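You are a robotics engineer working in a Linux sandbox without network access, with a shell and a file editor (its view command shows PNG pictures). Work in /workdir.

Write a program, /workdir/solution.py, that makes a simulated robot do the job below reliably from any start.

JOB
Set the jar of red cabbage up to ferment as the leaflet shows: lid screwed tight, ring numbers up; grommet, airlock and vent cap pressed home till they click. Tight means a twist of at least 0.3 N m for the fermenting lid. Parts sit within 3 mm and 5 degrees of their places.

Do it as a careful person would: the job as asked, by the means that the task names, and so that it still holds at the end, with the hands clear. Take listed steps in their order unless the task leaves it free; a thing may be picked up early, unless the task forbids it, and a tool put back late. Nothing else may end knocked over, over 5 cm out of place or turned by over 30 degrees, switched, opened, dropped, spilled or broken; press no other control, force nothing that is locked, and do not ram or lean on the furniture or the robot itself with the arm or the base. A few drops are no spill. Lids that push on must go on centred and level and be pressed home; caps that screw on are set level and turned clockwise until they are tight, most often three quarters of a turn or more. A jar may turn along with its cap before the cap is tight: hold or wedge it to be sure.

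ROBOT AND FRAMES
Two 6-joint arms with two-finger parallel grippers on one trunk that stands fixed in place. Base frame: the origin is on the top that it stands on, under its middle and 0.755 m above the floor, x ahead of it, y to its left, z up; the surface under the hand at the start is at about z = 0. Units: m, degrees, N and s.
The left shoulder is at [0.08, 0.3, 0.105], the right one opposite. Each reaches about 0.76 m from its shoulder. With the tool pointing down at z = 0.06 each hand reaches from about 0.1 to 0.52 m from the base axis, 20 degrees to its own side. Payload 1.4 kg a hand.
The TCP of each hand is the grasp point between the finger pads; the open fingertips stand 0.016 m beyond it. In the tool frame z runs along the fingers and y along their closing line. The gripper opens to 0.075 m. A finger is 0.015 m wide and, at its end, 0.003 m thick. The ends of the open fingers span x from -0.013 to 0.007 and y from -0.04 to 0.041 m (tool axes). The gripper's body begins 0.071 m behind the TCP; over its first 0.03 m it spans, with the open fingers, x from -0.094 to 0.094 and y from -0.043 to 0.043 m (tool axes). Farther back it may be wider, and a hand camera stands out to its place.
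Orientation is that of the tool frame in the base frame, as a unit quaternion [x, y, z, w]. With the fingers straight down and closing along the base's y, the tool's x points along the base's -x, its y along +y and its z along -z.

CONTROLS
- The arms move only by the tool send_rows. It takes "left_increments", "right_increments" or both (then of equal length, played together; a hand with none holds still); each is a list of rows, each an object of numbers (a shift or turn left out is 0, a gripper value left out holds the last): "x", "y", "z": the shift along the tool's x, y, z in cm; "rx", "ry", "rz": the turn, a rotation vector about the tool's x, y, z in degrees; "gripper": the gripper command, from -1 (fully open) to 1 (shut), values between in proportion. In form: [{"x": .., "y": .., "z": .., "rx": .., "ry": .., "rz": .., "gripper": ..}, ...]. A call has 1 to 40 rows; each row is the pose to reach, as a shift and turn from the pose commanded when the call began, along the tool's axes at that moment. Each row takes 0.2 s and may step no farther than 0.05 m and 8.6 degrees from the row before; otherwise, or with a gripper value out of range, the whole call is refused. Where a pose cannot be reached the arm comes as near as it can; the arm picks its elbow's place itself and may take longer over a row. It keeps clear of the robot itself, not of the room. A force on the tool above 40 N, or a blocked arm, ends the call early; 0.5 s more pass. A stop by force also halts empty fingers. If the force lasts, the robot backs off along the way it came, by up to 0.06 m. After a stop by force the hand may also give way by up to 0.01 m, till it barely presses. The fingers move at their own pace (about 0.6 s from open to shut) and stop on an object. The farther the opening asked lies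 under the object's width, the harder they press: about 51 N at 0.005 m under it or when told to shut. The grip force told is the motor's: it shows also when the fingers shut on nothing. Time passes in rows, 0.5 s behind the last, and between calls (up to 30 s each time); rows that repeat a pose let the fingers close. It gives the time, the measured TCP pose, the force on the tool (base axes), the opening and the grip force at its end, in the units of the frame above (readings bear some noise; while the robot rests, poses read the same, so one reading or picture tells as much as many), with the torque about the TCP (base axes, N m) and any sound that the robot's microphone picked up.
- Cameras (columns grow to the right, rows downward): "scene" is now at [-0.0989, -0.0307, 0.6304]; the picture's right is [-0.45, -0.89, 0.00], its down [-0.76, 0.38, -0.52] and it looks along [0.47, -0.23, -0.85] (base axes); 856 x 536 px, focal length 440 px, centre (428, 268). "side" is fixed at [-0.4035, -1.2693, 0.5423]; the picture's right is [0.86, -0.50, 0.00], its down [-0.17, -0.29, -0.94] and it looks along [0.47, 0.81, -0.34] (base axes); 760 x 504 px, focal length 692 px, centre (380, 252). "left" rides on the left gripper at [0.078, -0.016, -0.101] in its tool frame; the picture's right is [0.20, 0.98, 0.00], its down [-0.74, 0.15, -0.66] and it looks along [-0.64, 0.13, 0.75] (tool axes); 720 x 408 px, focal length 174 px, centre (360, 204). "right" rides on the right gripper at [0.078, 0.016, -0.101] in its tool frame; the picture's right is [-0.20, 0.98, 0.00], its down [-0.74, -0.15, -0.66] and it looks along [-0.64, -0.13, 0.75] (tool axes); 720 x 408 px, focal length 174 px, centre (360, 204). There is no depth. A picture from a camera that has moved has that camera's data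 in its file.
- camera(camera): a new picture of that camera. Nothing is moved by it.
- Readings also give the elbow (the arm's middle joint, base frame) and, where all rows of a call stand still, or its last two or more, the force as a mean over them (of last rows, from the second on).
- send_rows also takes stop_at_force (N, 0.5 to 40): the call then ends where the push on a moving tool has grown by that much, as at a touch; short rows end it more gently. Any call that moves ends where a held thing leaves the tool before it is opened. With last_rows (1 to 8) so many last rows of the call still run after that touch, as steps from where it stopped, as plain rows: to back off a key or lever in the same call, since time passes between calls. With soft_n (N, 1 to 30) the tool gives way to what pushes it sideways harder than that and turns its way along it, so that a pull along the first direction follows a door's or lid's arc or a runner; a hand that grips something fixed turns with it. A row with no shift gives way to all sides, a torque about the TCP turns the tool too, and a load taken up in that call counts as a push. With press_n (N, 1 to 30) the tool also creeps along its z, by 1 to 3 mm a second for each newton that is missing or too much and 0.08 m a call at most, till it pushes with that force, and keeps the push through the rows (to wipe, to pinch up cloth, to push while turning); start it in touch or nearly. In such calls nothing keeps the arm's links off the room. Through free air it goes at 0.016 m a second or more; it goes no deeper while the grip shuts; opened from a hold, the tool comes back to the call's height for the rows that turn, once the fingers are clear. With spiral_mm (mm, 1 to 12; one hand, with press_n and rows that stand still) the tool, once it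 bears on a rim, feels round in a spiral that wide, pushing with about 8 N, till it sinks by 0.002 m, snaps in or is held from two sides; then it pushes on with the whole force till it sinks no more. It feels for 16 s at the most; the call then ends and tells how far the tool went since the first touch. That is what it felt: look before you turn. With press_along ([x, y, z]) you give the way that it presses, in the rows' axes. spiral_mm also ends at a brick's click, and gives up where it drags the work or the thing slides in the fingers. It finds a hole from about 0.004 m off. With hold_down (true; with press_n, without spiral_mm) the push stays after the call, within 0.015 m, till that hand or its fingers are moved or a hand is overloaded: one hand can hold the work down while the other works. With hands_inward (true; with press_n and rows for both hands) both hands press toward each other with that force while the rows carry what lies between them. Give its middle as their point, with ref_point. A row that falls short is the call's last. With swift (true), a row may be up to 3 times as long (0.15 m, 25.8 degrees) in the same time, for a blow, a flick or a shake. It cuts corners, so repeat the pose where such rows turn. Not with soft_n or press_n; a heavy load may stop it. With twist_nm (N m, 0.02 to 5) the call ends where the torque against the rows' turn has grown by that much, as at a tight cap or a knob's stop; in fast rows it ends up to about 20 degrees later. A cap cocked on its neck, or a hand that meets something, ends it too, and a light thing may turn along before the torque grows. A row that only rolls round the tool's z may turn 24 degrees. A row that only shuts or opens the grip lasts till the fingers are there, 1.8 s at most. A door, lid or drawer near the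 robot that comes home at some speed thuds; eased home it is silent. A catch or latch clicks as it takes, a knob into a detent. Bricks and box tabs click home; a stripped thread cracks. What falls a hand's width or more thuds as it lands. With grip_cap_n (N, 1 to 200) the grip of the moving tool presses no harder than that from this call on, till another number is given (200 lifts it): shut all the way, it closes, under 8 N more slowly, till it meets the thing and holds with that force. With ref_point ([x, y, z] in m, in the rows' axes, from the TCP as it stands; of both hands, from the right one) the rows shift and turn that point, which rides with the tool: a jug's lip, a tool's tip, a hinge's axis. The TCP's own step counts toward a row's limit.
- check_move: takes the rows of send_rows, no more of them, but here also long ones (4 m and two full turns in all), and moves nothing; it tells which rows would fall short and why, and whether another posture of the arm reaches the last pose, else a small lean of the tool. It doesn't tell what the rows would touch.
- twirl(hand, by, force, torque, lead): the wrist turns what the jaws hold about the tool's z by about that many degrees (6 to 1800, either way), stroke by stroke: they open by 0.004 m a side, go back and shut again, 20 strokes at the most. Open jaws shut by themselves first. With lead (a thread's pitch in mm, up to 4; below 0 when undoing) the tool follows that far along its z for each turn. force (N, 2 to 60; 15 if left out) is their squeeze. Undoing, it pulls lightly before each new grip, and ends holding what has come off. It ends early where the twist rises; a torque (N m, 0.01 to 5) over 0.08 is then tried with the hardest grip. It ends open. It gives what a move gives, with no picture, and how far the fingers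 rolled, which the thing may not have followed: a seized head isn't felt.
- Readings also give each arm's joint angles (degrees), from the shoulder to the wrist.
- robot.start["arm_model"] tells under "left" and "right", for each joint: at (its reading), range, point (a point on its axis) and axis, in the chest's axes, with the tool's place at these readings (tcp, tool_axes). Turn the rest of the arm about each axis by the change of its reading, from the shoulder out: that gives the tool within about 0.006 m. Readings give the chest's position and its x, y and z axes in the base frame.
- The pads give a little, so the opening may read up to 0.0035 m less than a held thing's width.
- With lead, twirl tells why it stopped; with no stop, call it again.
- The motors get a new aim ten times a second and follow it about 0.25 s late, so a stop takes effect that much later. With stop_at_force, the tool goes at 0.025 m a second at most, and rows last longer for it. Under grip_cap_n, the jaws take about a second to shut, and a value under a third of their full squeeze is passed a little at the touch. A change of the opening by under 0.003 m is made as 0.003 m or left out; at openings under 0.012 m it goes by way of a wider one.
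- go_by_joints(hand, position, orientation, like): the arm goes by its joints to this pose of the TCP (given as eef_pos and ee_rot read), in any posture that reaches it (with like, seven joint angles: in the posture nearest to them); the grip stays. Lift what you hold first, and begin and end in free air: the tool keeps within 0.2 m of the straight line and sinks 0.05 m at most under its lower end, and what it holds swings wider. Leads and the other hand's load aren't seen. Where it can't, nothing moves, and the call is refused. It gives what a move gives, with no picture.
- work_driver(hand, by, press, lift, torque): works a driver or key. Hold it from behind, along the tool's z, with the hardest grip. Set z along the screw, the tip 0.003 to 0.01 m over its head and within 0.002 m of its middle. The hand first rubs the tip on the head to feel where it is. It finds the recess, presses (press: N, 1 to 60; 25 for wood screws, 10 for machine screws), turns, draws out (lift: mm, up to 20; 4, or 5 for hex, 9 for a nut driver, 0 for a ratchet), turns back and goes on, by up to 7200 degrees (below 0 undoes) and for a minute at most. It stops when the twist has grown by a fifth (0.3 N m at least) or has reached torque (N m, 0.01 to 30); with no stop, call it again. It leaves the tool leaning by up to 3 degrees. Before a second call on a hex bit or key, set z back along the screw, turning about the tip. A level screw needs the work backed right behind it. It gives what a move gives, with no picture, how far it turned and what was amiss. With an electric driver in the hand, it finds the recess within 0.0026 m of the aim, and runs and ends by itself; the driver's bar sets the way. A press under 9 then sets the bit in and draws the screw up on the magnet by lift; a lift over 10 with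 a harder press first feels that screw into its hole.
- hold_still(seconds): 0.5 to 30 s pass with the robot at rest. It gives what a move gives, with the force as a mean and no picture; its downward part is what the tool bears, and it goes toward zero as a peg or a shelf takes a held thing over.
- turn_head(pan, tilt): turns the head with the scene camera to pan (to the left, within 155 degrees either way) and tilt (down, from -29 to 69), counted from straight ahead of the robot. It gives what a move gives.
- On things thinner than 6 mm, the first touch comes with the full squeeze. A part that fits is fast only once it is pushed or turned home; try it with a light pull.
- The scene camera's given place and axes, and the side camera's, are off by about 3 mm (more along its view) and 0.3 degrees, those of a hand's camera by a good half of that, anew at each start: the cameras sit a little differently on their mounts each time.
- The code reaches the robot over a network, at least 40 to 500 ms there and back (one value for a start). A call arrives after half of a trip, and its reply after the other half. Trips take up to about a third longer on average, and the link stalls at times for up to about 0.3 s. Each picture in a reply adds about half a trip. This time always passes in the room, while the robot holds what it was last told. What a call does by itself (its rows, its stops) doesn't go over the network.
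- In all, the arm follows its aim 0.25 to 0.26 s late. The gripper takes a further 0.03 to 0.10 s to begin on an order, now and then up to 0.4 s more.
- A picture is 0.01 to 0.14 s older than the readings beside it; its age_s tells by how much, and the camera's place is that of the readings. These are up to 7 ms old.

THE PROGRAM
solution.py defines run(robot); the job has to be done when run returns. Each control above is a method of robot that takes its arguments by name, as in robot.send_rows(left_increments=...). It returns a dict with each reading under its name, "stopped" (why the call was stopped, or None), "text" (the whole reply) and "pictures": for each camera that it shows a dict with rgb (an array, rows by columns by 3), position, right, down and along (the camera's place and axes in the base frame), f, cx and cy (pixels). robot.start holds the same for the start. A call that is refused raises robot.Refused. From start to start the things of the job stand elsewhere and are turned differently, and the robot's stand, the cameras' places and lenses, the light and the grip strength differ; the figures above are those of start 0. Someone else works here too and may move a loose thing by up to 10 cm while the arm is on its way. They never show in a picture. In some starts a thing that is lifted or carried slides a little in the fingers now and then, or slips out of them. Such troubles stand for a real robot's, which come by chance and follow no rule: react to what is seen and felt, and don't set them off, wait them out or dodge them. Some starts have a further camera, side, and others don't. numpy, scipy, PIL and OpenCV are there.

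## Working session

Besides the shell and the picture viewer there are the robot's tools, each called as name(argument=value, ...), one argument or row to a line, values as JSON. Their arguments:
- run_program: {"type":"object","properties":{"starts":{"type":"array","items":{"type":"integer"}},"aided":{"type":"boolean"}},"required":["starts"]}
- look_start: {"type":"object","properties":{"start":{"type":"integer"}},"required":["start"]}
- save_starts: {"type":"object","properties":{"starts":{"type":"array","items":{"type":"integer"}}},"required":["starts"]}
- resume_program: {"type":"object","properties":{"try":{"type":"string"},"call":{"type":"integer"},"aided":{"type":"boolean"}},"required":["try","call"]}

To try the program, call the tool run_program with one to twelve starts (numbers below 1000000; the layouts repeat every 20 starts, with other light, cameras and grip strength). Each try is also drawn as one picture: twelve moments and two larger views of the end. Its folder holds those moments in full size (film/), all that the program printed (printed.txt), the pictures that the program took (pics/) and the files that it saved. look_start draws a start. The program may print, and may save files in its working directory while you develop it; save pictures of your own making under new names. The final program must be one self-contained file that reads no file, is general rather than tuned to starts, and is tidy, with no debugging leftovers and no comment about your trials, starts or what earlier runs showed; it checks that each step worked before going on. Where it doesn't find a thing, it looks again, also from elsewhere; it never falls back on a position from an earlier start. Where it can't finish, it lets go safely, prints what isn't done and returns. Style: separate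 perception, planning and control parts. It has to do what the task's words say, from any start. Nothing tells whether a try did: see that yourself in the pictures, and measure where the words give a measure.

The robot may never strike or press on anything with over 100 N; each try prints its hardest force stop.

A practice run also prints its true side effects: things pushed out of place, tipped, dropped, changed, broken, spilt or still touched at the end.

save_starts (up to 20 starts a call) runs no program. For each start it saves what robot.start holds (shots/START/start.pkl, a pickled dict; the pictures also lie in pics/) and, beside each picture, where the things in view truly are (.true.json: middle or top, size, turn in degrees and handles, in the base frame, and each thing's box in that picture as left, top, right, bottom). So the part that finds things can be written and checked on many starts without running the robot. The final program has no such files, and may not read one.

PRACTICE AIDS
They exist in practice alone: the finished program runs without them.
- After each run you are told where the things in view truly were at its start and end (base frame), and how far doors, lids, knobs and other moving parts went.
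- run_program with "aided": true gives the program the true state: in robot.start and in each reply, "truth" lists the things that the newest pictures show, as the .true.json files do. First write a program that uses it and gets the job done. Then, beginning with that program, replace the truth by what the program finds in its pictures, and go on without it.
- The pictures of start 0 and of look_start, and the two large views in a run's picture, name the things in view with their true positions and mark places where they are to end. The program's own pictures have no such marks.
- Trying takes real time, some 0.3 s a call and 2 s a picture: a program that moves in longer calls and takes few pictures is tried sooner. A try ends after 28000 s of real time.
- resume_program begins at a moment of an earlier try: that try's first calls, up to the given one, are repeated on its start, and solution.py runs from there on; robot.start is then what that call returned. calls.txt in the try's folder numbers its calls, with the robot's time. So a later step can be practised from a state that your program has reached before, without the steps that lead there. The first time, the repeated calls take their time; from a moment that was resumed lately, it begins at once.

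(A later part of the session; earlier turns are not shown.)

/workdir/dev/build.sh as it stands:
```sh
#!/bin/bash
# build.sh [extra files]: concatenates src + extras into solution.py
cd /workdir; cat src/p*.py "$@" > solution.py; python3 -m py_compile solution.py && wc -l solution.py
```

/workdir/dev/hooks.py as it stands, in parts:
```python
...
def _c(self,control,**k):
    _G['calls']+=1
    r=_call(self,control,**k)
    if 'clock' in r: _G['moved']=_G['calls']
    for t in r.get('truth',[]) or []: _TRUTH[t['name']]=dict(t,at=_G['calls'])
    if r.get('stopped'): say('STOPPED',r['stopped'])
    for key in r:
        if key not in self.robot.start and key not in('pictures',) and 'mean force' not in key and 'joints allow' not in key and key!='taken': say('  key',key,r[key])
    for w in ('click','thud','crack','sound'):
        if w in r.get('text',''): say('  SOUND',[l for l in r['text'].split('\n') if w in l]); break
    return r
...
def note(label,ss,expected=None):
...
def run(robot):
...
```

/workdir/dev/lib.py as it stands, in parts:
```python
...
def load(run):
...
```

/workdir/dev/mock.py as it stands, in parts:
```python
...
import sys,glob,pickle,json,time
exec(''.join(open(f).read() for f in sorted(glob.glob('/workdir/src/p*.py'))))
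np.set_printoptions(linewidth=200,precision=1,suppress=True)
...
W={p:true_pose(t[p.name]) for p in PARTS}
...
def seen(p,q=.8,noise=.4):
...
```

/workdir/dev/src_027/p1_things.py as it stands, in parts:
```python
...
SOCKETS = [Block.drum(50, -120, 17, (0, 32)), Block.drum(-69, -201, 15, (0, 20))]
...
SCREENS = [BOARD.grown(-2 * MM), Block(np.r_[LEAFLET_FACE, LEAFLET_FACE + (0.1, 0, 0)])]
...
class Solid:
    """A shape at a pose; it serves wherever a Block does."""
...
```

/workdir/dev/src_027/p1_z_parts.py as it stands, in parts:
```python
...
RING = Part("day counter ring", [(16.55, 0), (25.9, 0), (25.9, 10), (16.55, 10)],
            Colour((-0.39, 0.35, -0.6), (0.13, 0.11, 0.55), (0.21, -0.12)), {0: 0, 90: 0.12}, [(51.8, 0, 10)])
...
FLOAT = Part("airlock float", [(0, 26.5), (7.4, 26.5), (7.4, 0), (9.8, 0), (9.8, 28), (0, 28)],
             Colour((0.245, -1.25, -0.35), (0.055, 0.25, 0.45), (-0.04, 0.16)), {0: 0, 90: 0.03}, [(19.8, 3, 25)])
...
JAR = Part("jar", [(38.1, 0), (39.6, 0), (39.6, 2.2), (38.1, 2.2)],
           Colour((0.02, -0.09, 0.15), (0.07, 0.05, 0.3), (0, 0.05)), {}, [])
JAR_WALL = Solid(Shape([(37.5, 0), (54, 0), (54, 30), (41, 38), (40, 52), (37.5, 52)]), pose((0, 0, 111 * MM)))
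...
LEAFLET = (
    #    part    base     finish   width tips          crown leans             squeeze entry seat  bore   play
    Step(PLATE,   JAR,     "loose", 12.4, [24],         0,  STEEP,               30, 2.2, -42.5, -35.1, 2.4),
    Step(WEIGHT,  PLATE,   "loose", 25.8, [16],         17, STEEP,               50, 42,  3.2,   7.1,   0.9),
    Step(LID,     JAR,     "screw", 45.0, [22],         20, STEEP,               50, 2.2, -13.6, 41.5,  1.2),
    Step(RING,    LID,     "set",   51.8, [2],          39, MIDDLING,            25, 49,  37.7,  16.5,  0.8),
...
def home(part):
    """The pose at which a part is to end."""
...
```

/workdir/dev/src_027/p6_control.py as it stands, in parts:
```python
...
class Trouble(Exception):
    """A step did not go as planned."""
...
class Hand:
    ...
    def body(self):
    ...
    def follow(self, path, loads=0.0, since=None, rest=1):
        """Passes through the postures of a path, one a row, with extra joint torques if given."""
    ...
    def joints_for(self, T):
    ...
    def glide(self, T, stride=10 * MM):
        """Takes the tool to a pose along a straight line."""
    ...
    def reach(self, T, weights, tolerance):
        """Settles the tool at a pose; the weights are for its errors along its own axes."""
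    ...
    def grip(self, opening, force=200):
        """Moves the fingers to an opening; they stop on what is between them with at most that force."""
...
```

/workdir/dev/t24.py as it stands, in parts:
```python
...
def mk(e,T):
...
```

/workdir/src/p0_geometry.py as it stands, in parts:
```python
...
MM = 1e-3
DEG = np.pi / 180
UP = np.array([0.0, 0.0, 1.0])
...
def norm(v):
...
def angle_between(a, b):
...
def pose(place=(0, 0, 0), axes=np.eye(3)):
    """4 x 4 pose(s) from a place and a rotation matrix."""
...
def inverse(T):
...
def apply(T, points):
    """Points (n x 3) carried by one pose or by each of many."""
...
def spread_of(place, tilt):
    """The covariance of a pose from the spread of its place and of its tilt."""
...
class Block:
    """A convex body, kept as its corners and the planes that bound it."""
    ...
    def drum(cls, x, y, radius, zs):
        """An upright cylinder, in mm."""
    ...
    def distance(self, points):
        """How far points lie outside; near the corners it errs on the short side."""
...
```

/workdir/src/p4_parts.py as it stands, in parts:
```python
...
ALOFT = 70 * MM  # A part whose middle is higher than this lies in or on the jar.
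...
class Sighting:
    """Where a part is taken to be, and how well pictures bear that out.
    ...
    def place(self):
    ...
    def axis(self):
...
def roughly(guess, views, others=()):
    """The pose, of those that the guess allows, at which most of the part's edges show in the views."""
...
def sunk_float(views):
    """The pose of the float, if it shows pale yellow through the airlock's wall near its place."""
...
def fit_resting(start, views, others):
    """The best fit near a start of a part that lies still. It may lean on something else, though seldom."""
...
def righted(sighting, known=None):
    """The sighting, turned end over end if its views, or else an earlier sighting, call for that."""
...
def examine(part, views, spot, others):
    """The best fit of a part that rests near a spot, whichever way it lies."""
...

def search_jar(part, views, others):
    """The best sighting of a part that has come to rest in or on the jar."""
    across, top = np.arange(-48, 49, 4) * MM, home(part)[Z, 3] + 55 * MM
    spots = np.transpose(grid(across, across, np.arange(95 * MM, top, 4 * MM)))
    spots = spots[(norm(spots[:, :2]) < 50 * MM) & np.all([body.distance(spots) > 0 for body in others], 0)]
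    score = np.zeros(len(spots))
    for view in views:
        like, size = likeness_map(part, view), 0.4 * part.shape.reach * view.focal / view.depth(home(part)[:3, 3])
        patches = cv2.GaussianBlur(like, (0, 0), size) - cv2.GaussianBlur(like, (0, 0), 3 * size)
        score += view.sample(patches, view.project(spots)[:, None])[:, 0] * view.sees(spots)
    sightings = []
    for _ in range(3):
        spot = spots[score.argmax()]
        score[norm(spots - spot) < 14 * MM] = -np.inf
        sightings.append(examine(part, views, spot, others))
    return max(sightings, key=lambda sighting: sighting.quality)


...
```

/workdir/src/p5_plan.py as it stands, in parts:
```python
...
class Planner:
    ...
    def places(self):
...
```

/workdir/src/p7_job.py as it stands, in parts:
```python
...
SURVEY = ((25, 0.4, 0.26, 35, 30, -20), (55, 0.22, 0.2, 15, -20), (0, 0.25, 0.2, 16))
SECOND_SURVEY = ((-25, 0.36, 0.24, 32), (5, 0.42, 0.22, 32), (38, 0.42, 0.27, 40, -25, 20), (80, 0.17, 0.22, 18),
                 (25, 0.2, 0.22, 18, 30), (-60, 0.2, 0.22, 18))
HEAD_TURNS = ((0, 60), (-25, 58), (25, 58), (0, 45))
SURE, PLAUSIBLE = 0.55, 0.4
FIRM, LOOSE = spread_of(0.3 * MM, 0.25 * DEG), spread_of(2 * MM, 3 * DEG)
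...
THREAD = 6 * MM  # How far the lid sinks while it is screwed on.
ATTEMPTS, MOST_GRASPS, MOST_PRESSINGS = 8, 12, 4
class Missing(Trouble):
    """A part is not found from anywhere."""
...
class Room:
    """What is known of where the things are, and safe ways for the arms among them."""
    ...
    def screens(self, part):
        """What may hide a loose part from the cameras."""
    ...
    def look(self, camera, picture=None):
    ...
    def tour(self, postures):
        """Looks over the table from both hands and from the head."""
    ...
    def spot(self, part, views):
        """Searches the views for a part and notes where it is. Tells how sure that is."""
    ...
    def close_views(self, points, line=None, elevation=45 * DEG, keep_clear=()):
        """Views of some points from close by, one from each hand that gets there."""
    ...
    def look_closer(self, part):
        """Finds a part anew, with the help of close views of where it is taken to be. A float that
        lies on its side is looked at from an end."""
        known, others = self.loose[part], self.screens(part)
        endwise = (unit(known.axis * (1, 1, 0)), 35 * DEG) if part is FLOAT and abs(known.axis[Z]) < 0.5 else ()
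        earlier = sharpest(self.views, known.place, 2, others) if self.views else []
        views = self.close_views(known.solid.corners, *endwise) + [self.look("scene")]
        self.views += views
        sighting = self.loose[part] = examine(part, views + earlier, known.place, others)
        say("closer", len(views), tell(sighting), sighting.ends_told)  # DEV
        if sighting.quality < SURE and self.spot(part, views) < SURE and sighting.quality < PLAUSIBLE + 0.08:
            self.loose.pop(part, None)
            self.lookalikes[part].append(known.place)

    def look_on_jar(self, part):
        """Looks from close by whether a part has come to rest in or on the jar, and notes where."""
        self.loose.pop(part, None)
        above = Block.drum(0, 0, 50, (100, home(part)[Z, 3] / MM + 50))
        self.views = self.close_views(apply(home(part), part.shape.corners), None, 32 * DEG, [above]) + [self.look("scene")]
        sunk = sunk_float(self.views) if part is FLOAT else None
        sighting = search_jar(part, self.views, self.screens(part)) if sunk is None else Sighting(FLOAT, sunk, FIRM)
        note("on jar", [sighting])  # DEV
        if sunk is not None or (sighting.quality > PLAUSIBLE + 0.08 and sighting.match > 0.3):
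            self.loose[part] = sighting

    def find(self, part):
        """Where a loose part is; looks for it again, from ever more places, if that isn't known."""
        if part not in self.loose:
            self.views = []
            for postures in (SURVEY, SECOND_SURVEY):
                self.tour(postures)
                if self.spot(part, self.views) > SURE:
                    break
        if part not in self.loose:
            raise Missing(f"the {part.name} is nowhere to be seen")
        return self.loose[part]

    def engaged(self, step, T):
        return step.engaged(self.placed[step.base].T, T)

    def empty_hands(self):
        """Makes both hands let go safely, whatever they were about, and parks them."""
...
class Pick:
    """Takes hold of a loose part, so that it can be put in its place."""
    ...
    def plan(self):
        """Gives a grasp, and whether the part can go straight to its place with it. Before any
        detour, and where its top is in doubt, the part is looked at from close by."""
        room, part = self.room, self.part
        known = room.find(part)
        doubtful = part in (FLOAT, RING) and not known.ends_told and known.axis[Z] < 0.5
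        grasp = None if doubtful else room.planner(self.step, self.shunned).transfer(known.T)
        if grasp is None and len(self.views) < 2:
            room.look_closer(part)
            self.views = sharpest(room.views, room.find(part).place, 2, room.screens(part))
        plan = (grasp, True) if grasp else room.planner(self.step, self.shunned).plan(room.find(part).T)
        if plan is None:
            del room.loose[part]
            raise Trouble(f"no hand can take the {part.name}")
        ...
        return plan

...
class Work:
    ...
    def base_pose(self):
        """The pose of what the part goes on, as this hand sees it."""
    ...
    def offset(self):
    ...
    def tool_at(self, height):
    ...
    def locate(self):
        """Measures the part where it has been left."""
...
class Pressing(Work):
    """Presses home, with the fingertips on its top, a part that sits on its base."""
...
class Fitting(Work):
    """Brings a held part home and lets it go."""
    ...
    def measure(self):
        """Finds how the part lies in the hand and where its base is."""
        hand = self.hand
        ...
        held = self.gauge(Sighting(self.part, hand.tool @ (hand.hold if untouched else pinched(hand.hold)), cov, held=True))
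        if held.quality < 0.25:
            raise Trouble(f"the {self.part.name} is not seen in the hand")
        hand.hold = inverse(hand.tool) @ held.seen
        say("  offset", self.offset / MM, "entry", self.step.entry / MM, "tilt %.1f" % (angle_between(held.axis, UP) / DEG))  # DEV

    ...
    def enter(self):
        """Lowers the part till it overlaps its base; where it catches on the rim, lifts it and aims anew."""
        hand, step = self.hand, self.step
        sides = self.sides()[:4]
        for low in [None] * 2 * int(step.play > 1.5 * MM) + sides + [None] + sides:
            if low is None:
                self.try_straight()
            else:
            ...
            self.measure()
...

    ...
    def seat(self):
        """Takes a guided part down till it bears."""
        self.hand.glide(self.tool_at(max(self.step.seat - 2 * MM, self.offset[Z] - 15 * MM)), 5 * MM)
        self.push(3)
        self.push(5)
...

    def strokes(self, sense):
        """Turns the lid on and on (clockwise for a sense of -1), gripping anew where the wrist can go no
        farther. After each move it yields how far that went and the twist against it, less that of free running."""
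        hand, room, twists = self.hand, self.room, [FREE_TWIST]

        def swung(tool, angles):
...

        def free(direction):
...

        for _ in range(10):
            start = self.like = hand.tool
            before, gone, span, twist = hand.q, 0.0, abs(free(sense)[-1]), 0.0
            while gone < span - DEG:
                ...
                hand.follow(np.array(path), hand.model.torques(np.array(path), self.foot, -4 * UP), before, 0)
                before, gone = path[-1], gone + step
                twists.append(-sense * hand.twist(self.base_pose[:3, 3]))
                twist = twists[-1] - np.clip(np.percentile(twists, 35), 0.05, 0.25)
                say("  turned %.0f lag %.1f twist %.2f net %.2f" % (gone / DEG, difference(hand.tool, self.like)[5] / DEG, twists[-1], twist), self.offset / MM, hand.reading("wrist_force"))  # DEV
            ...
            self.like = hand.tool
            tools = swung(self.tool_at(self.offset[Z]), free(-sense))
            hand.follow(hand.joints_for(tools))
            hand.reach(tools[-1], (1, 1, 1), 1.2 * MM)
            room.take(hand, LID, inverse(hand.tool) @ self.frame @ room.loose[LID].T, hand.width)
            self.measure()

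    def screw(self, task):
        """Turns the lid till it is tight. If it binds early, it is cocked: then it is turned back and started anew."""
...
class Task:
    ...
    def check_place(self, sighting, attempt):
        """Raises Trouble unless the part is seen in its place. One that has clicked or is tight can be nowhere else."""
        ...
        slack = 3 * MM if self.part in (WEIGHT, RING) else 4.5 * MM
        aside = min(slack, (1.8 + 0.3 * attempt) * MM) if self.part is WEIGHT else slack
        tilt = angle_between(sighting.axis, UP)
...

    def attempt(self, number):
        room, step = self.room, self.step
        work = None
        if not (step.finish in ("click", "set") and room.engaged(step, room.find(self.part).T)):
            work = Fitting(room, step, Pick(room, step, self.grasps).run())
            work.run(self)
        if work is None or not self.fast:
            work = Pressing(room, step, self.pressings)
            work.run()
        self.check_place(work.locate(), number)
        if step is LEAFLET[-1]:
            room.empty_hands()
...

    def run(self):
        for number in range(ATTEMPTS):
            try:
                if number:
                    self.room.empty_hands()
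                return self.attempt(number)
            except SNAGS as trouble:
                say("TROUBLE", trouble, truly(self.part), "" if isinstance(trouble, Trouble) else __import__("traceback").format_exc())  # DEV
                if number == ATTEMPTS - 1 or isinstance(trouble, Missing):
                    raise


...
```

```bash
cd /workdir; cat > dev/ed.py <<'EOF'
P0,P1,P1Z,P2,P3,P4,P5,P6,P7=['/workdir/src/'+n+'.py' for n in 'p0_geometry p1_things p1_z_parts p2_robot p3_views p4_parts p5_plan p6_control p7_job'.split()]
def sub(path, old, new):
    s=open(path).read(); assert s.count(old)==1,(path,old,s.count(old))
    open(path,'w').write(s.replace(old,new))
EOF
python3 - <<'EOF'
import sys; sys.path.insert(0,'dev')
from ed import *
sub(P7,'SURE, PLAUSIBLE = 0.55, 0.4','SURE, LIKELY, PLAUSIBLE = 0.55, 0.48, 0.4')
sub(P7,'''        if sighting.quality < SURE and self.spot(part, views) < SURE and sighting.quality < PLAUSIBLE + 0.08:
''','''        if sighting.quality < LIKELY and self.spot(part, views) < LIKELY:
''')
sub(P7,'sighting.quality > PLAUSIBLE + 0.08 and','sighting.quality > LIKELY and')
sub(P7,'''        if part not in self.loose:
            raise Missing(''','''        if part not in self.loose:
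            self.lookalikes[part] = []
            raise Missing(''')
sub(P7,'''        detour, and where its top is in doubt, the part is looked at from close by."""
        room, part = self.room, self.part
        known = room.find(part)
        doubtful = part in (FLOAT, RING) and not known.ends_told and known.axis[Z] < 0.5
''','''        detour, and where the sighting or the part's top is in doubt, it is looked at from close by."""
        room, part = self.room, self.part
        if len(self.shunned) >= MOST_GRASPS:
            raise Trouble(f"no way of taking the {part.name} has worked")
        known = room.find(part)
        doubtful = 0 < known.quality < SURE or (part in (FLOAT, RING) and not known.ends_told and known.axis[Z] < 0.5)
''')
sub(P7,'''        if held.quality < 0.25:
            raise Trouble(f"the {self.part.name} is not seen in the hand")
        hand.hold = inverse(hand.tool) @ held.seen
''','''        if held.quality > 0.25:
            hand.hold = inverse(hand.tool) @ held.seen
        elif not untouched:
            raise Trouble(f"the {self.part.name} is not seen in the hand")
''')
sub(P7,'''        """Lowers the part till it overlaps its base; where it catches on the rim, lifts it and aims anew."""
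        hand, step = self.hand, self.step
        sides = self.sides()[:4]
        for low in [None] * 2 * int(step.play > 1.5 * MM) + sides + [None] + sides:
''','''        """Lowers the part till it overlaps its base; where it catches on the rim, lifts it and aims anew.
        A close fit is entered at a slant, but on the jar only if need be, since that jolts what lies in it."""
        hand, step = self.hand, self.step
        sides, straight_tries = self.sides()[:4], 3 if step.base is JAR else 2 * (step.play > 1.5 * MM)
        for low in [None] * straight_tries + sides + [None] + sides:
''')
sub(P7,'''        self.hand.glide(self.tool_at(max(self.step.seat - 2 * MM, self.offset[Z] - 15 * MM)), 5 * MM)
''','''        bearing, height = self.step.seat + THREAD * (self.step.finish == "screw"), self.offset[Z]
        self.hand.glide(self.tool_at(np.clip(bearing - 2 * MM, height - 15 * MM, height)), 5 * MM)
''')
sub(P7,'''        farther. After each move it yields how far that went and the twist against it, less that of free running."""
''','''        farther. The hand gives way to where the jar holds the lid. After each move it yields how far that went
        and the twist against it, less that of free running."""
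''')
sub(P7,'''            start = self.like = hand.tool
''','''            start, frame = hand.tool, self.frame
            self.like = start
''')
sub(P7,'''                before, gone = path[-1], gone + step
''','''                before, gone = path[-1], gone + step
                self.frame = pose(0.5 * self.base_pose[:3, :2] @ self.offset[:2]) @ self.frame
''')
sub(P7,'''            tools = swung(self.tool_at(self.offset[Z]), free(-sense))
            hand.follow(hand.joints_for(tools))
            hand.reach(tools[-1], (1, 1, 1), 1.2 * MM)
''','''            tools = swung(self.tool_at(self.offset[Z]), free(-sense))
            tools = pose(np.linspace(0, (frame - self.frame)[:3, 3], len(tools))) @ tools
            self.frame = frame
            hand.follow(hand.joints_for(tools))
            hand.reach(tools[-1], (1, 1, 1), 1.2 * MM)
            hand.grip(0, 5)
''')
sub(P7,'''(1.8 + 0.3 * attempt)''','''(1.6 + 0.3 * attempt)''')
sub(P7,'''    def attempt(self, number):
        room, step = self.room, self.step
        work = None
        if not (step.finish in ("click", "set") and room.engaged(step, room.find(self.part).T)):
            work = Fitting(room, step, Pick(room, step, self.grasps).run())
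            work.run(self)
        if work is None or not self.fast:
            work = Pressing(room, step, self.pressings)
            work.run()
        self.check_place(work.locate(), number)
''','''    def put_in(self):
        """Does what is left to do to the part, and gives a sighting of it after that."""
        room, step = self.room, self.step
        known, work = room.find(self.part), None
        engaged = room.engaged(step, known.T)
        if engaged and step.finish == "drop" and known.place[Z] < home(self.part)[Z, 3] + 4 * MM:
            return known
        if not (engaged and step.finish in ("click", "set")):
            work = Fitting(room, step, Pick(room, step, self.grasps).run())
            work.run(self)
        if work is None or not self.fast:
            work = Pressing(room, step, self.pressings)
            work.run()
        return work.locate()

    def attempt(self, number):
        room, step = self.room, self.step
        if number:
            room.empty_hands()
            if self.part not in room.loose or (step.finish == "drop" and room.loose[self.part].place[Z] > ALOFT):
                room.look_on_jar(self.part)
        self.check_place(self.put_in(), number)
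''')
sub(P7,'''        for number in range(ATTEMPTS):
            try:
                if number:
                    self.room.empty_hands()
                return self.attempt(number)
''','''        missed = 0
        for number in range(ATTEMPTS):
            try:
                return self.attempt(number)
''')
sub(P7,'''                if number == ATTEMPTS - 1 or isinstance(trouble, Missing):
''','''                missed += isinstance(trouble, Missing)
                if number == ATTEMPTS - 1 or missed == 2:
''')
s=open('dev/hooks.py').read().replace("key!='taken'","key not in('taken','stops so far')"); open('dev/hooks.py','w').write(s)
EOF
cat dev/mock_more.py; sed -n 1,40p dev/t30.py; cat dev/t40.py
```

```text
from lib import *
def say(*a): pass
def state(run,name):
    P={p.name:p for p in(*PARTS,JAR)}
    for f in sorted(glob.glob(f'/workdir/runs/{run}/state_*.pkl'),key=lambda f:float(f.split('state_')[1].split('_')[0])):
        d=pickle.load(open(f,'rb'))
        if len(d['placed'])-1==[s.part.name for s in LEAFLET].index(name): break
    arms={h:Arm(d['start']['arm_model'][h],np.array([0,0,.105])) for h in SIDES}
    models={h:ArmModel(arms[h],d['base'],View(h,d['pictures'][h]).told) for h in SIDES}
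    for h in SIDES: models[h].__dict__.update(d['models'][h])
    loose,placed=({P[n]:x[0] for n,x in d[k].items()} for k in('loose','placed'))
    return models,d['base'],loose,placed,STEP_OF[P[name]]
def obstacles_of(base,loose,placed,but):
    return [BOARD,HOLDER,CABBAGE,JAR_WALL,*SOCKETS,*BACKDROP,HEAD_POST.moved(base)]+[Solid(p.shape,x) for p,x in (*loose.items(),*placed.items()) if p not in(JAR,but)]
def lean(g): return np.arctan2(-g.hold[0,2],-g.hold[2,2])/DEG
if __name__=='__main__':
  for run,name in (('026_start64','airlock'),('026_start74','day counter ring'),('026_start76','airlock float'),('026_start70','vent cap'),('026_start75','vent cap')):
    models,base,loose,placed,step=state(run,name); T=loose[step.part]; obs=obstacles_of(base,loose,placed,step.part)
    print(run,name,T[:3,3]/MM,T[:3,2],'feet',[apply(base,[models[h].arm.foot])[0]/MM for h in SIDES])
    t0=time.time(); g=plan_transfer(models,step,rested(Sighting(step.part,T,0)).T,placed[step.base],obs); print('  transfer',g and (g.side,lean(g),g.cost),time.time()-t0)
    gs=grasps_of(models,working_holds(step),Solid(step.part.shape,T),obs); print('  working',[(g.side[0],round(lean(g)),round(g.cost,1)) for g in gs])
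    t0=time.time(); gs=grasps_of(models,carrying_holds(step),Solid(step.part.shape,T),obs); print('  carrying',[(g.side[0],round(lean(g)),round(g.width*1e3),round(g.cost,1)) for g in gs],time.time()-t0)
    for g in gs[:4]:
        t0=time.time(); w=plan_setting_down(models,step,g,placed[step.base],obs); print('     down',w and ((w.tool@w.hold)[:3,3]/MM,w.cost),time.time()-t0)
"""part finder on logged views: t40.py survey|looks [run pattern] [part pattern]"""
from lib import *
from t24 import mk
from multiprocessing import Pool
cv2.setNumThreads(1)
def say(*a): pass
def truth_pose(e,p):
    t=e['truth'].get(p.name)
    if t is None: return None
    c=np.array(t['centre'])-np.r_[e['truth']['fermenting board']['centre'][:2],0]; tilt=t['tilt']*DEG
    if 1<tilt<2.5: return along_axis(c,np.r_[-np.sin(tilt)*np.array([np.cos(t['yaw']*DEG),np.sin(t['yaw']*DEG)]),np.cos(tilt)])
    be=np.abs(c[:2])-BOARD_HALF; return along_axis(c,UP*np.cos(tilt)+np.eye(3)[be.argmax()]*np.sign(c)*np.sin(tilt))
def getter(run):
    D=pickle.load(open(f'/workdir/dev/set/{run}.pkl','rb')); cache={}
    def get(n):
        if n not in cache:
            e=D['L'][n]; e=dict(e,pic=dict(e['pic'],rgb=cv2.imdecode(e['pic']['rgb'],1))); cache[n]=mk(e,e['T']); cache[n].n=n
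        return cache[n]
    return D,get
def err(s,T): return (np.nan,np.nan) if s is None or T is None else (norm(s.place-T[:3,3])/MM,abs(angle_between(s.axis,UP)-angle_between(T[:3,2],UP))/DEG)
def desc(s,T): return 'none' if s is None else 'q%.2f m%.2f s%.2f sh%.1f d=%s ang %.0f'%(s.quality,s.match,s.sharp,s.shown,np.round((s.place-T[:3,3])/MM,1),err(s,T)[1])
def job(run):
    D,get=getter(run); S=[n for n,e in D['L'].items() if e['tag']=='survey']; views=[get(n) for n in S]; found={}; out=[]
    for p in PARTS:
        t0=time.process_time(); T=truth_pose(D['L'][S[-1]],p)
        if PP not in p.name+'.':
            if T is not None: found[p]=Sighting(p,T,LOOSE_)
            continue
        s=search(p,views,[x.solid for x in found.values()]+SOCKETS+SCREENS); out.append(('survey',run,p.name,0,err(s,T),s and s.quality,desc(s,T),time.process_time()-t0))
        if s: found[p]=s
    if MODE=='looks':
      for p in [st.part for st in LEAFLET if st.part in found and PP in st.part.name+'.']:
        known=found.pop(p); mine=[]; others=[x.solid for x in found.values()]+SCREENS
        for k,n in enumerate([n for tag,n in D['looks'] if tag==p.name]):
            v=get(n); T=truth_pose(v.e,p)
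            if T[2,3]>.06 or v.e['truth'][p.name]['at']<max(t['at'] for t in v.e['truth'].values()): continue
            t0=time.process_time()
            s=look_over(known,v,mine[-2:] or sharpest(views,known.place,2,others),others)
            moved=norm(T[:3,3]-known.place)>.009
            ok=s is not None and s.quality>.4 and norm(s.place-known.place)<12*MM
            if moved and not v.sees(known.place[None])[0]: ok=False
            out.append(('look' if ok else 'moved' if moved else 'LOST',run,p.name,n,err(s,T),s and s.quality,desc(s,T)+' '+known.debug,time.process_time()-t0))
            if ok: known=s; mine.append(v)
            else:
                mine=[]; views2=[v]+([get(n+1)] if n+1 in D['L'] and D['L'][n+1]['cam']=='scene' else [])
                s=search(p,views2,others+SOCKETS+SCREENS); out.append(('again',run,p.name,n,err(s,T),s and s.quality,desc(s,T),0))
                known=s if s and (err(s,T)[0]<6 or p in ROLLERS) else Sighting(p,T,LOOSE_); views=views2 if moved else views
    return out
LOOSE_=spread_of(2*MM,3*DEG)
MODE,RP,PP=(sys.argv[1:]+['','',''])[:3]
if __name__=='__main__':
    runs=[f.split('/')[-1][:-4] for f in sorted(glob.glob(f'/workdir/dev/set/*{RP}*.pkl'))]
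    R=[r for o in Pool(2).map(job,runs,1) for r in o]
    for kind in('survey','look','again'):
        for p in PARTS:
            X=[r for r in R if r[0]==kind and r[2]==p.name]
            if X: E=np.array([r[4] for r in X]); print('%-6s %-8s n%3d pos med %.1f p90 %.1f max %.1f | ang med %.1f p90 %.1f max %.0f | q med %.2f min %.2f | %.2fs'%(kind,p.name.split()[-1],len(X),*np.nanpercentile(E[:,0],[50,90,100]),*np.nanpercentile(E[:,1],[50,90,100]),np.median([r[5] or 0 for r in X]),min(r[5] or 0 for r in X),np.mean([r[7] for r in X])))
    for r in R:
        if r[0] in('LOST','moved') or (r[0]!='moved' and not(r[4][0]<4.5 and r[4][1]<12)): print(r[0],r[1][4:],r[2].split()[-1],r[3],r[6])
```

```bash
cd /workdir; grep -A12 "^def mk" dev/t24.py; cat > dev/t60.py <<'EOF'
"""search_jar on logged inspect views: positives and negatives. t60.py RUNPATTERN"""
from lib import *
from t24 import mk
from multiprocessing import Pool
cv2.setNumThreads(1)
def say(*a): pass
def fits(run):
    f=open(f'/workdir/runs/{run}/fits.pkl','rb')
    while True:
        try: yield pickle.load(f)
        except EOFError: return
def job(run):
    L=load(run); out=[]; last={}
    for f in fits(run):
        if f['label']=='inspect': last[f['tag']]=f
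    for k,st in enumerate(LEAFLET):
        if st.part.name not in last: continue
        ns=list(last[st.part.name]['views']); 
        if not ns: continue
        views=[mk(L[n],L[n]['T']) for n in ns]
        for v,n in zip(views,ns): v.n=n
        for kind,j in (('pos',k),('neg',k+1)):
            if j>7 or (kind=='pos' and st.part is FLOAT): continue
            p=LEAFLET[j].part; others=[Solid(s.part.shape,home(s.part)) for s in LEAFLET[:j]]+SOCKETS+SCREENS
            t0=time.process_time(); s=search_jar(p,views,others)
            out.append((kind,p.name,run,s.quality,s.match,norm(s.place-home(p)[:3,3])/MM,angle_between(s.axis,UP)/DEG,time.process_time()-t0))
    return out
if __name__=='__main__':
    runs=[f.split('/')[-1] for f in sorted(glob.glob(f'/workdir/runs/{sys.argv[1]}'))]
    R=[r for o in Pool(2).map(job,runs,1) for r in o]
    for kind in('pos','neg'):
        for st in LEAFLET:
            X=[r for r in R if r[0]==kind and r[1]==st.part.name]
            if X: print(kind,st.part.name.split()[-1].ljust(8),' '.join('%.2f/%.2f'%r[3:5]+('(%.0f,%.0f)'%r[5:7] if kind=='pos' else '') for r in X),'%.0fs'%np.mean([r[7] for r in X]))
EOF
export OMP_NUM_THREADS=1 OPENBLAS_NUM_THREADS=1; time python3 dev/t60.py '027_start[67]*'
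```

```text
def mk(e,T):
    v=View(e['cam'],e['pic']); v.T=T; v.image=v.image*e['gain']; v.blocks=[Block(*b) for b in e['blocks']]; v.e=e; v.cov=e['cov']; v.fit=e['fit']; return v
def sunk_float(views,T):
    steps=np.transpose(grid(*[np.arange(-4,4.1,0.4)*MM]*2,np.arange(-3,3.1,0.75)*MM))
    score,count=0,1e-9
    for view in views:
        points,runs,outs,outer=FLOAT.shape.outline(T,view.eye)
        used=outer&view.sees(points)&(points[:,Z]>T[2,3]-6*MM)
        at,normal=view.across(points[used],runs[used],outs[used])
        smooth=cv2.GaussianBlur(view.image,(0,0),0.7)+6
        yellow=np.log(smooth[...,:2].mean(-1)/smooth[...,2])
        band=1.0*MM*view.focal/view.depth(T[:3,3])
        moved=view.project(points[used]+steps[:,None])
pos plate    0.63/0.49(1,1) 0.54/0.45(17,27) 0.63/0.46(1,0) 0.46/0.26(2,0) 0.55/0.36(3,1) 0.49/0.49(19,27) 0.45/0.24(3,1) 2s
pos weight   0.72/0.57(1,1) 0.76/0.58(1,1) 0.66/0.45(0,0) 0.76/0.61(1,1) 0.67/0.40(1,1) 0.70/0.44(0,1) 0.69/0.49(1,1) 3s
pos lid      0.56/0.62(28,178) 0.67/0.45(1,1) 0.53/0.56(30,179) 0.61/0.53(1,0) 0.66/0.53(1,0) 0.66/0.69(30,179) 0.54/0.52(31,180) 4s
pos ring     0.81/0.75(1,1) 0.85/0.82(0,0) 0.80/0.80(0,0) 0.82/0.73(1,1) 0.78/0.61(2,0) 0.81/0.67(1,1) 0.79/0.81(0,0) 3s
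pos grommet  0.75/0.71(1,2) 0.85/0.75(1,1) 0.85/0.80(1,1) 0.77/0.76(1,1) 0.72/0.77(1,1) 0.54/0.36(29,91) 0.62/0.48(1,1) 3s
pos airlock  0.61/0.52(2,2) 0.54/0.52(2,1) 0.47/0.38(25,179) 0.64/0.46(2,3) 0.59/0.55(25,178) 0.65/0.51(1,0) 0.59/0.45(1,1) 3s
pos cap      0.82/0.82(2,1) 0.72/0.86(1,2) 0.83/0.78(1,1) 0.84/0.86(0,1) 0.80/0.84(0,1) 0.78/0.82(1,1) 0.81/0.83(0,2) 3s
neg weight   0.23/0.12 0.26/0.06 0.25/0.10 0.28/0.10 0.35/0.10 0.28/0.15 0.30/0.11 3s
neg lid      0.30/0.15 0.33/0.21 0.38/0.25 0.39/0.24 0.29/0.23 0.42/0.27 0.36/0.19 3s
neg ring     0.38/0.27 0.39/0.37 0.41/0.38 0.41/0.41 0.56/0.56 0.43/0.38 0.39/0.43 4s
neg grommet  0.57/0.50 0.45/0.41 0.51/0.45 0.46/0.38 0.38/0.28 0.50/0.49 0.37/0.26 3s
neg airlock  0.41/0.47 0.43/0.40 0.41/0.50 0.48/0.51 0.45/0.41 0.45/0.24 0.40/0.28 3s
neg float    0.35/0.37 0.22/0.00 0.27/0.13 0.32/0.04 0.39/0.11 0.48/0.24 0.37/0.17 3s
neg cap      0.52/0.81 0.28/0.05 0.29/0.05 0.39/0.11 0.30/0.03 0.33/0.06 0.35/0.06 3s
real	2m54.773s
user	5m1.200s
sys	0m2.633s
```

```bash
cd /workdir; python3 - <<'EOF'
import sys; sys.path.insert(0,'dev')
from ed import *
sub(P4,'''def search_jar(part, views, others):
    """The best sighting of a part that has come to rest in or on the jar."""
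''','''def search_jar(part, views, others):
    """The best sighting of a part that has fallen into its place or come to rest anyhow in or on the jar."""
    def merit(sighting):
        gap = min(body.distance(apply(sighting.T, part.shape.surface)).min() for body in (JAR_WALL, *others))
        return sighting.quality - 0.05 * np.clip(abs(gap) / MM - 2, 0, 6)

''')
sub(P4,'''    sightings = []
    for _ in range(3):
        spot = spots[score.argmax()]
        score[norm(spots - spot) < 14 * MM] = -np.inf
        sightings.append(examine(part, views, spot, others))
    return max(sightings, key=lambda sighting: sighting.quality)
''','''    seated = Sighting(part, pose(2 * MM * UP) @ home(part), spread_of(np.array([2, 2, 4]) * MM, 3 * DEG))
    best = righted(fit_resting(roughly(seated, views, others), views, others))
    to_beat = merit(best) + 0.08 * (norm(best.place - seated.place) < 6 * MM)
    for _ in range(3):
        spot = spots[score.argmax()]
        score[norm(spots - spot) < 14 * MM] = -np.inf
        sighting = examine(part, views, spot, others)
        if merit(sighting) > to_beat:
            best, to_beat = sighting, merit(sighting)
    return best if merit(best) > 0.4 else None
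''')
s=open(P7).read()
a=s.index('    def look_on_jar(self, part):'); b=s.index('    def engaged(self, step, T):')
s=s[:a]+'''    def roam(self, part):
        """Looks for a part on the table, from ever more places. Tells how sure it is of what it found."""
        self.views = []
        for postures in (SURVEY, SECOND_SURVEY):
            self.tour(postures)
            quality = self.spot(part, self.views)
            if quality > SURE:
                break
        return quality

    def find(self, part):
        """Where a loose part is; looks for it again if that isn't known."""
        if part not in self.loose and not self.roam(part):
            self.lookalikes[part] = []
            raise Missing(f"the {part.name} is nowhere to be seen")
        return self.loose[part]

    def recover(self, part):
        """Looks whether a part that has got out of hand is in or on the jar. A doubtful sighting there
        counts only if there is no better one on the table."""
        self.loose.pop(part, None)
        above = Block.drum(0, 0, 50, (100, home(part)[Z, 3] / MM + 50))
        views = self.close_views(apply(home(part), part.shape.corners), None, 32 * DEG, [above]) + [self.look("scene")]
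        sunk = sunk_float(views) if part is FLOAT else None
        sighting = search_jar(part, views, self.screens(part)) if sunk is None else Sighting(FLOAT, sunk, FIRM)
        note("on jar", [sighting]) if sighting else say("  not on the jar")  # DEV
        if sighting and (sunk is not None or sighting.quality > CERTAIN or sighting.quality > self.roam(part)):
            self.loose[part], self.views = sighting, views

'''+s[b:]
open(P7,'w').write(s)
sub(P7,'SURE, LIKELY, PLAUSIBLE = 0.55, 0.48, 0.4','CERTAIN, SURE, LIKELY, PLAUSIBLE = 0.65, 0.55, 0.48, 0.4')
sub(P7,'room.look_on_jar(self.part)','room.recover(self.part)')
sub('dev/t60.py',"            out.append((kind","            s=s or Sighting(p,home(p),0)\n            out.append((kind")
EOF
export OMP_NUM_THREADS=1 OPENBLAS_NUM_THREADS=1; time python3 dev/t60.py '027_start[67]*'
```

```text
pos plate    0.64/0.49(1,1) 0.60/0.44(1,1) 0.63/0.46(1,0) 0.46/0.25(2,0) 0.55/0.35(3,1) 0.47/0.33(2,1) 0.46/0.23(3,2) 2s
pos weight   0.72/0.57(1,1) 0.76/0.58(1,1) 0.66/0.45(0,0) 0.74/0.61(1,1) 0.66/0.40(1,1) 0.69/0.44(0,1) 0.69/0.48(1,1) 2s
pos lid      0.75/0.67(1,0) 0.67/0.46(1,0) 0.69/0.62(1,0) 0.65/0.52(1,0) 0.65/0.53(1,0) 0.78/0.71(1,0) 0.65/0.58(1,0) 4s
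pos ring     0.81/0.75(1,1) 0.85/0.82(0,0) 0.79/0.80(0,1) 0.83/0.73(1,1) 0.78/0.61(1,0) 0.81/0.67(1,1) 0.79/0.81(0,0) 3s
pos grommet  0.75/0.71(1,2) 0.85/0.75(1,1) 0.85/0.78(1,1) 0.76/0.69(1,1) 0.72/0.77(1,1) 0.65/0.50(1,1) 0.63/0.48(1,1) 3s
pos airlock  0.62/0.46(2,1) 0.51/0.52(2,2) 0.57/0.50(1,0) 0.64/0.48(2,3) 0.75/0.71(1,2) 0.68/0.50(0,0) 0.55/0.46(1,1) 3s
pos cap      0.77/0.81(2,1) 0.69/0.85(1,2) 0.83/0.78(1,1) 0.80/0.86(1,1) 0.80/0.84(0,1) 0.80/0.82(1,1) 0.78/0.82(1,2) 3s
neg weight   0.00/0.00 0.00/0.00 0.00/0.00 0.00/0.00 0.00/0.00 0.00/0.00 0.00/0.00 2s
neg lid      0.00/0.00 0.00/0.00 0.00/0.00 0.00/0.00 0.00/0.00 0.00/0.00 0.00/0.00 3s
neg ring     0.00/0.00 0.00/0.00 0.00/0.00 0.00/0.00 0.56/0.56 0.00/0.00 0.00/0.00 3s
neg grommet  0.00/0.00 0.00/0.00 0.00/0.00 0.00/0.00 0.00/0.00 0.00/0.00 0.00/0.00 2s
neg airlock  0.00/0.00 0.00/0.00 0.00/0.00 0.00/0.00 0.00/0.00 0.00/0.00 0.00/0.00 3s
neg float    0.00/0.00 0.00/0.00 0.00/0.00 0.00/0.00 0.00/0.00 0.00/0.00 0.00/0.00 3s
neg cap      0.00/0.00 0.00/0.00 0.00/0.00 0.00/0.00 0.00/0.00 0.00/0.00 0.00/0.00 3s
real	2m45.023s
user	4m50.496s
sys	0m1.763s
```

```bash
cd /workdir; cat > dev/mock_more.py <<'EOF'
def search_jar(part,views,others): return seen(part) if W[part][2,3]>.07 else None
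_s=search
def search(part,views,*a,**k): return None if W[part][2,3]>.07 else _s(part,views)
EOF
export OMP_NUM_THREADS=1 OPENBLAS_NUM_THREADS=1; (timeout 560 python3 dev/mock.py 3 0 1 > /tmp/m1.txt 2>&1 &  timeout 560 python3 dev/mock.py 5 1.5 2 > /tmp/m2.txt 2>&1; wait); cut -c1-170 /tmp/m1.txt /tmp/m2.txt
```

```text
== press plate calls 20
== stoneware weight calls 56
== fermenting lid calls 94
== day counter ring calls 213
== grommet calls 247
== airlock calls 298
== airlock float calls 337
== vent cap calls 389
END calls 444 [0.7 0.3 0.3 0.1 0.6 0.4 0.  0.4] turn 535 snapped 3 min gap 3
21 s
== press plate calls 20
FAULT slide
TROUBLE the press plate is not seen in the hand [  1.   0. 116.] 
TROUBLE the press plate is not where it was left [  0.  -0. 113.] 
== stoneware weight calls 114
TROUBLE the stoneware weight is not seen in the hand [  1.   1. 114.] 
== fermenting lid calls 178
== day counter ring calls 294
  setting down at [-40. 200.  17.] [-0. -0.  1.] cost 5.098704032465709
== grommet calls 349
FAULT stop
TROUBLE force [ -1.   0. 181.] 
  setting down at [-60.  140.   20.5] [-0. -0.  1.] cost 4.268351136284723
== airlock calls 427
TROUBLE the airlock is not seen in the hand [ -0.  -0. 222.] 
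  setting down at [-40. 200.  27.] [-0.5 -0.9  0. ] cost 3.7854503341600325
FAULT moved
== airlock float calls 517
FAULT stop
TROUBLE force [ 136. -130.   14.] 
== vent cap calls 614
FAULT moved
FAULT moved
FAULT moved
FAULT moved
FAULT moved
  setting down at [-40.  200.   31.1] [-1.  0.  0.] cost 5.626975686286718
FAULT stop
TROUBLE force [-40. 200.  29.] 
  setting down at [-40.  200.   31.1] [-1.  0.  0.] cost 5.626975686286718
FAULT slip
TROUBLE left the tool [  -5. -197.   31.] 
  LOST vent cap
  setting down at [-40.  200.   31.1] [-1.  0.  0.] cost 6.808487720224261
FAULT moved
FAULT moved
TROUBLE the fingers did not close on the vent cap [ -68. -132.   31.] 
  setting down at [-40.  200.   31.1] [-1.  0.  0.] cost 6.5873805811874755
FAULT slide
TROUBLE the vent cap cannot be put in as it is held [ -0.  -0. 271.] 
  setting down at [-40.  200.   17.5] [-0.  0.  1.] cost 4.620130804735132
FAULT moved
  setting down at [-40.  200.   31.1] [-1.  0.  0.] cost 5.471824547355721
END calls 987 [0.8 0.9 0.4 0.4 0.1 0.8 0.  0.7] turn 535 snapped 3 min gap 1
157 s
```

```bash
cd /workdir; dev/build.sh dev/hooks.py
```

```text
2941 solution.py
```

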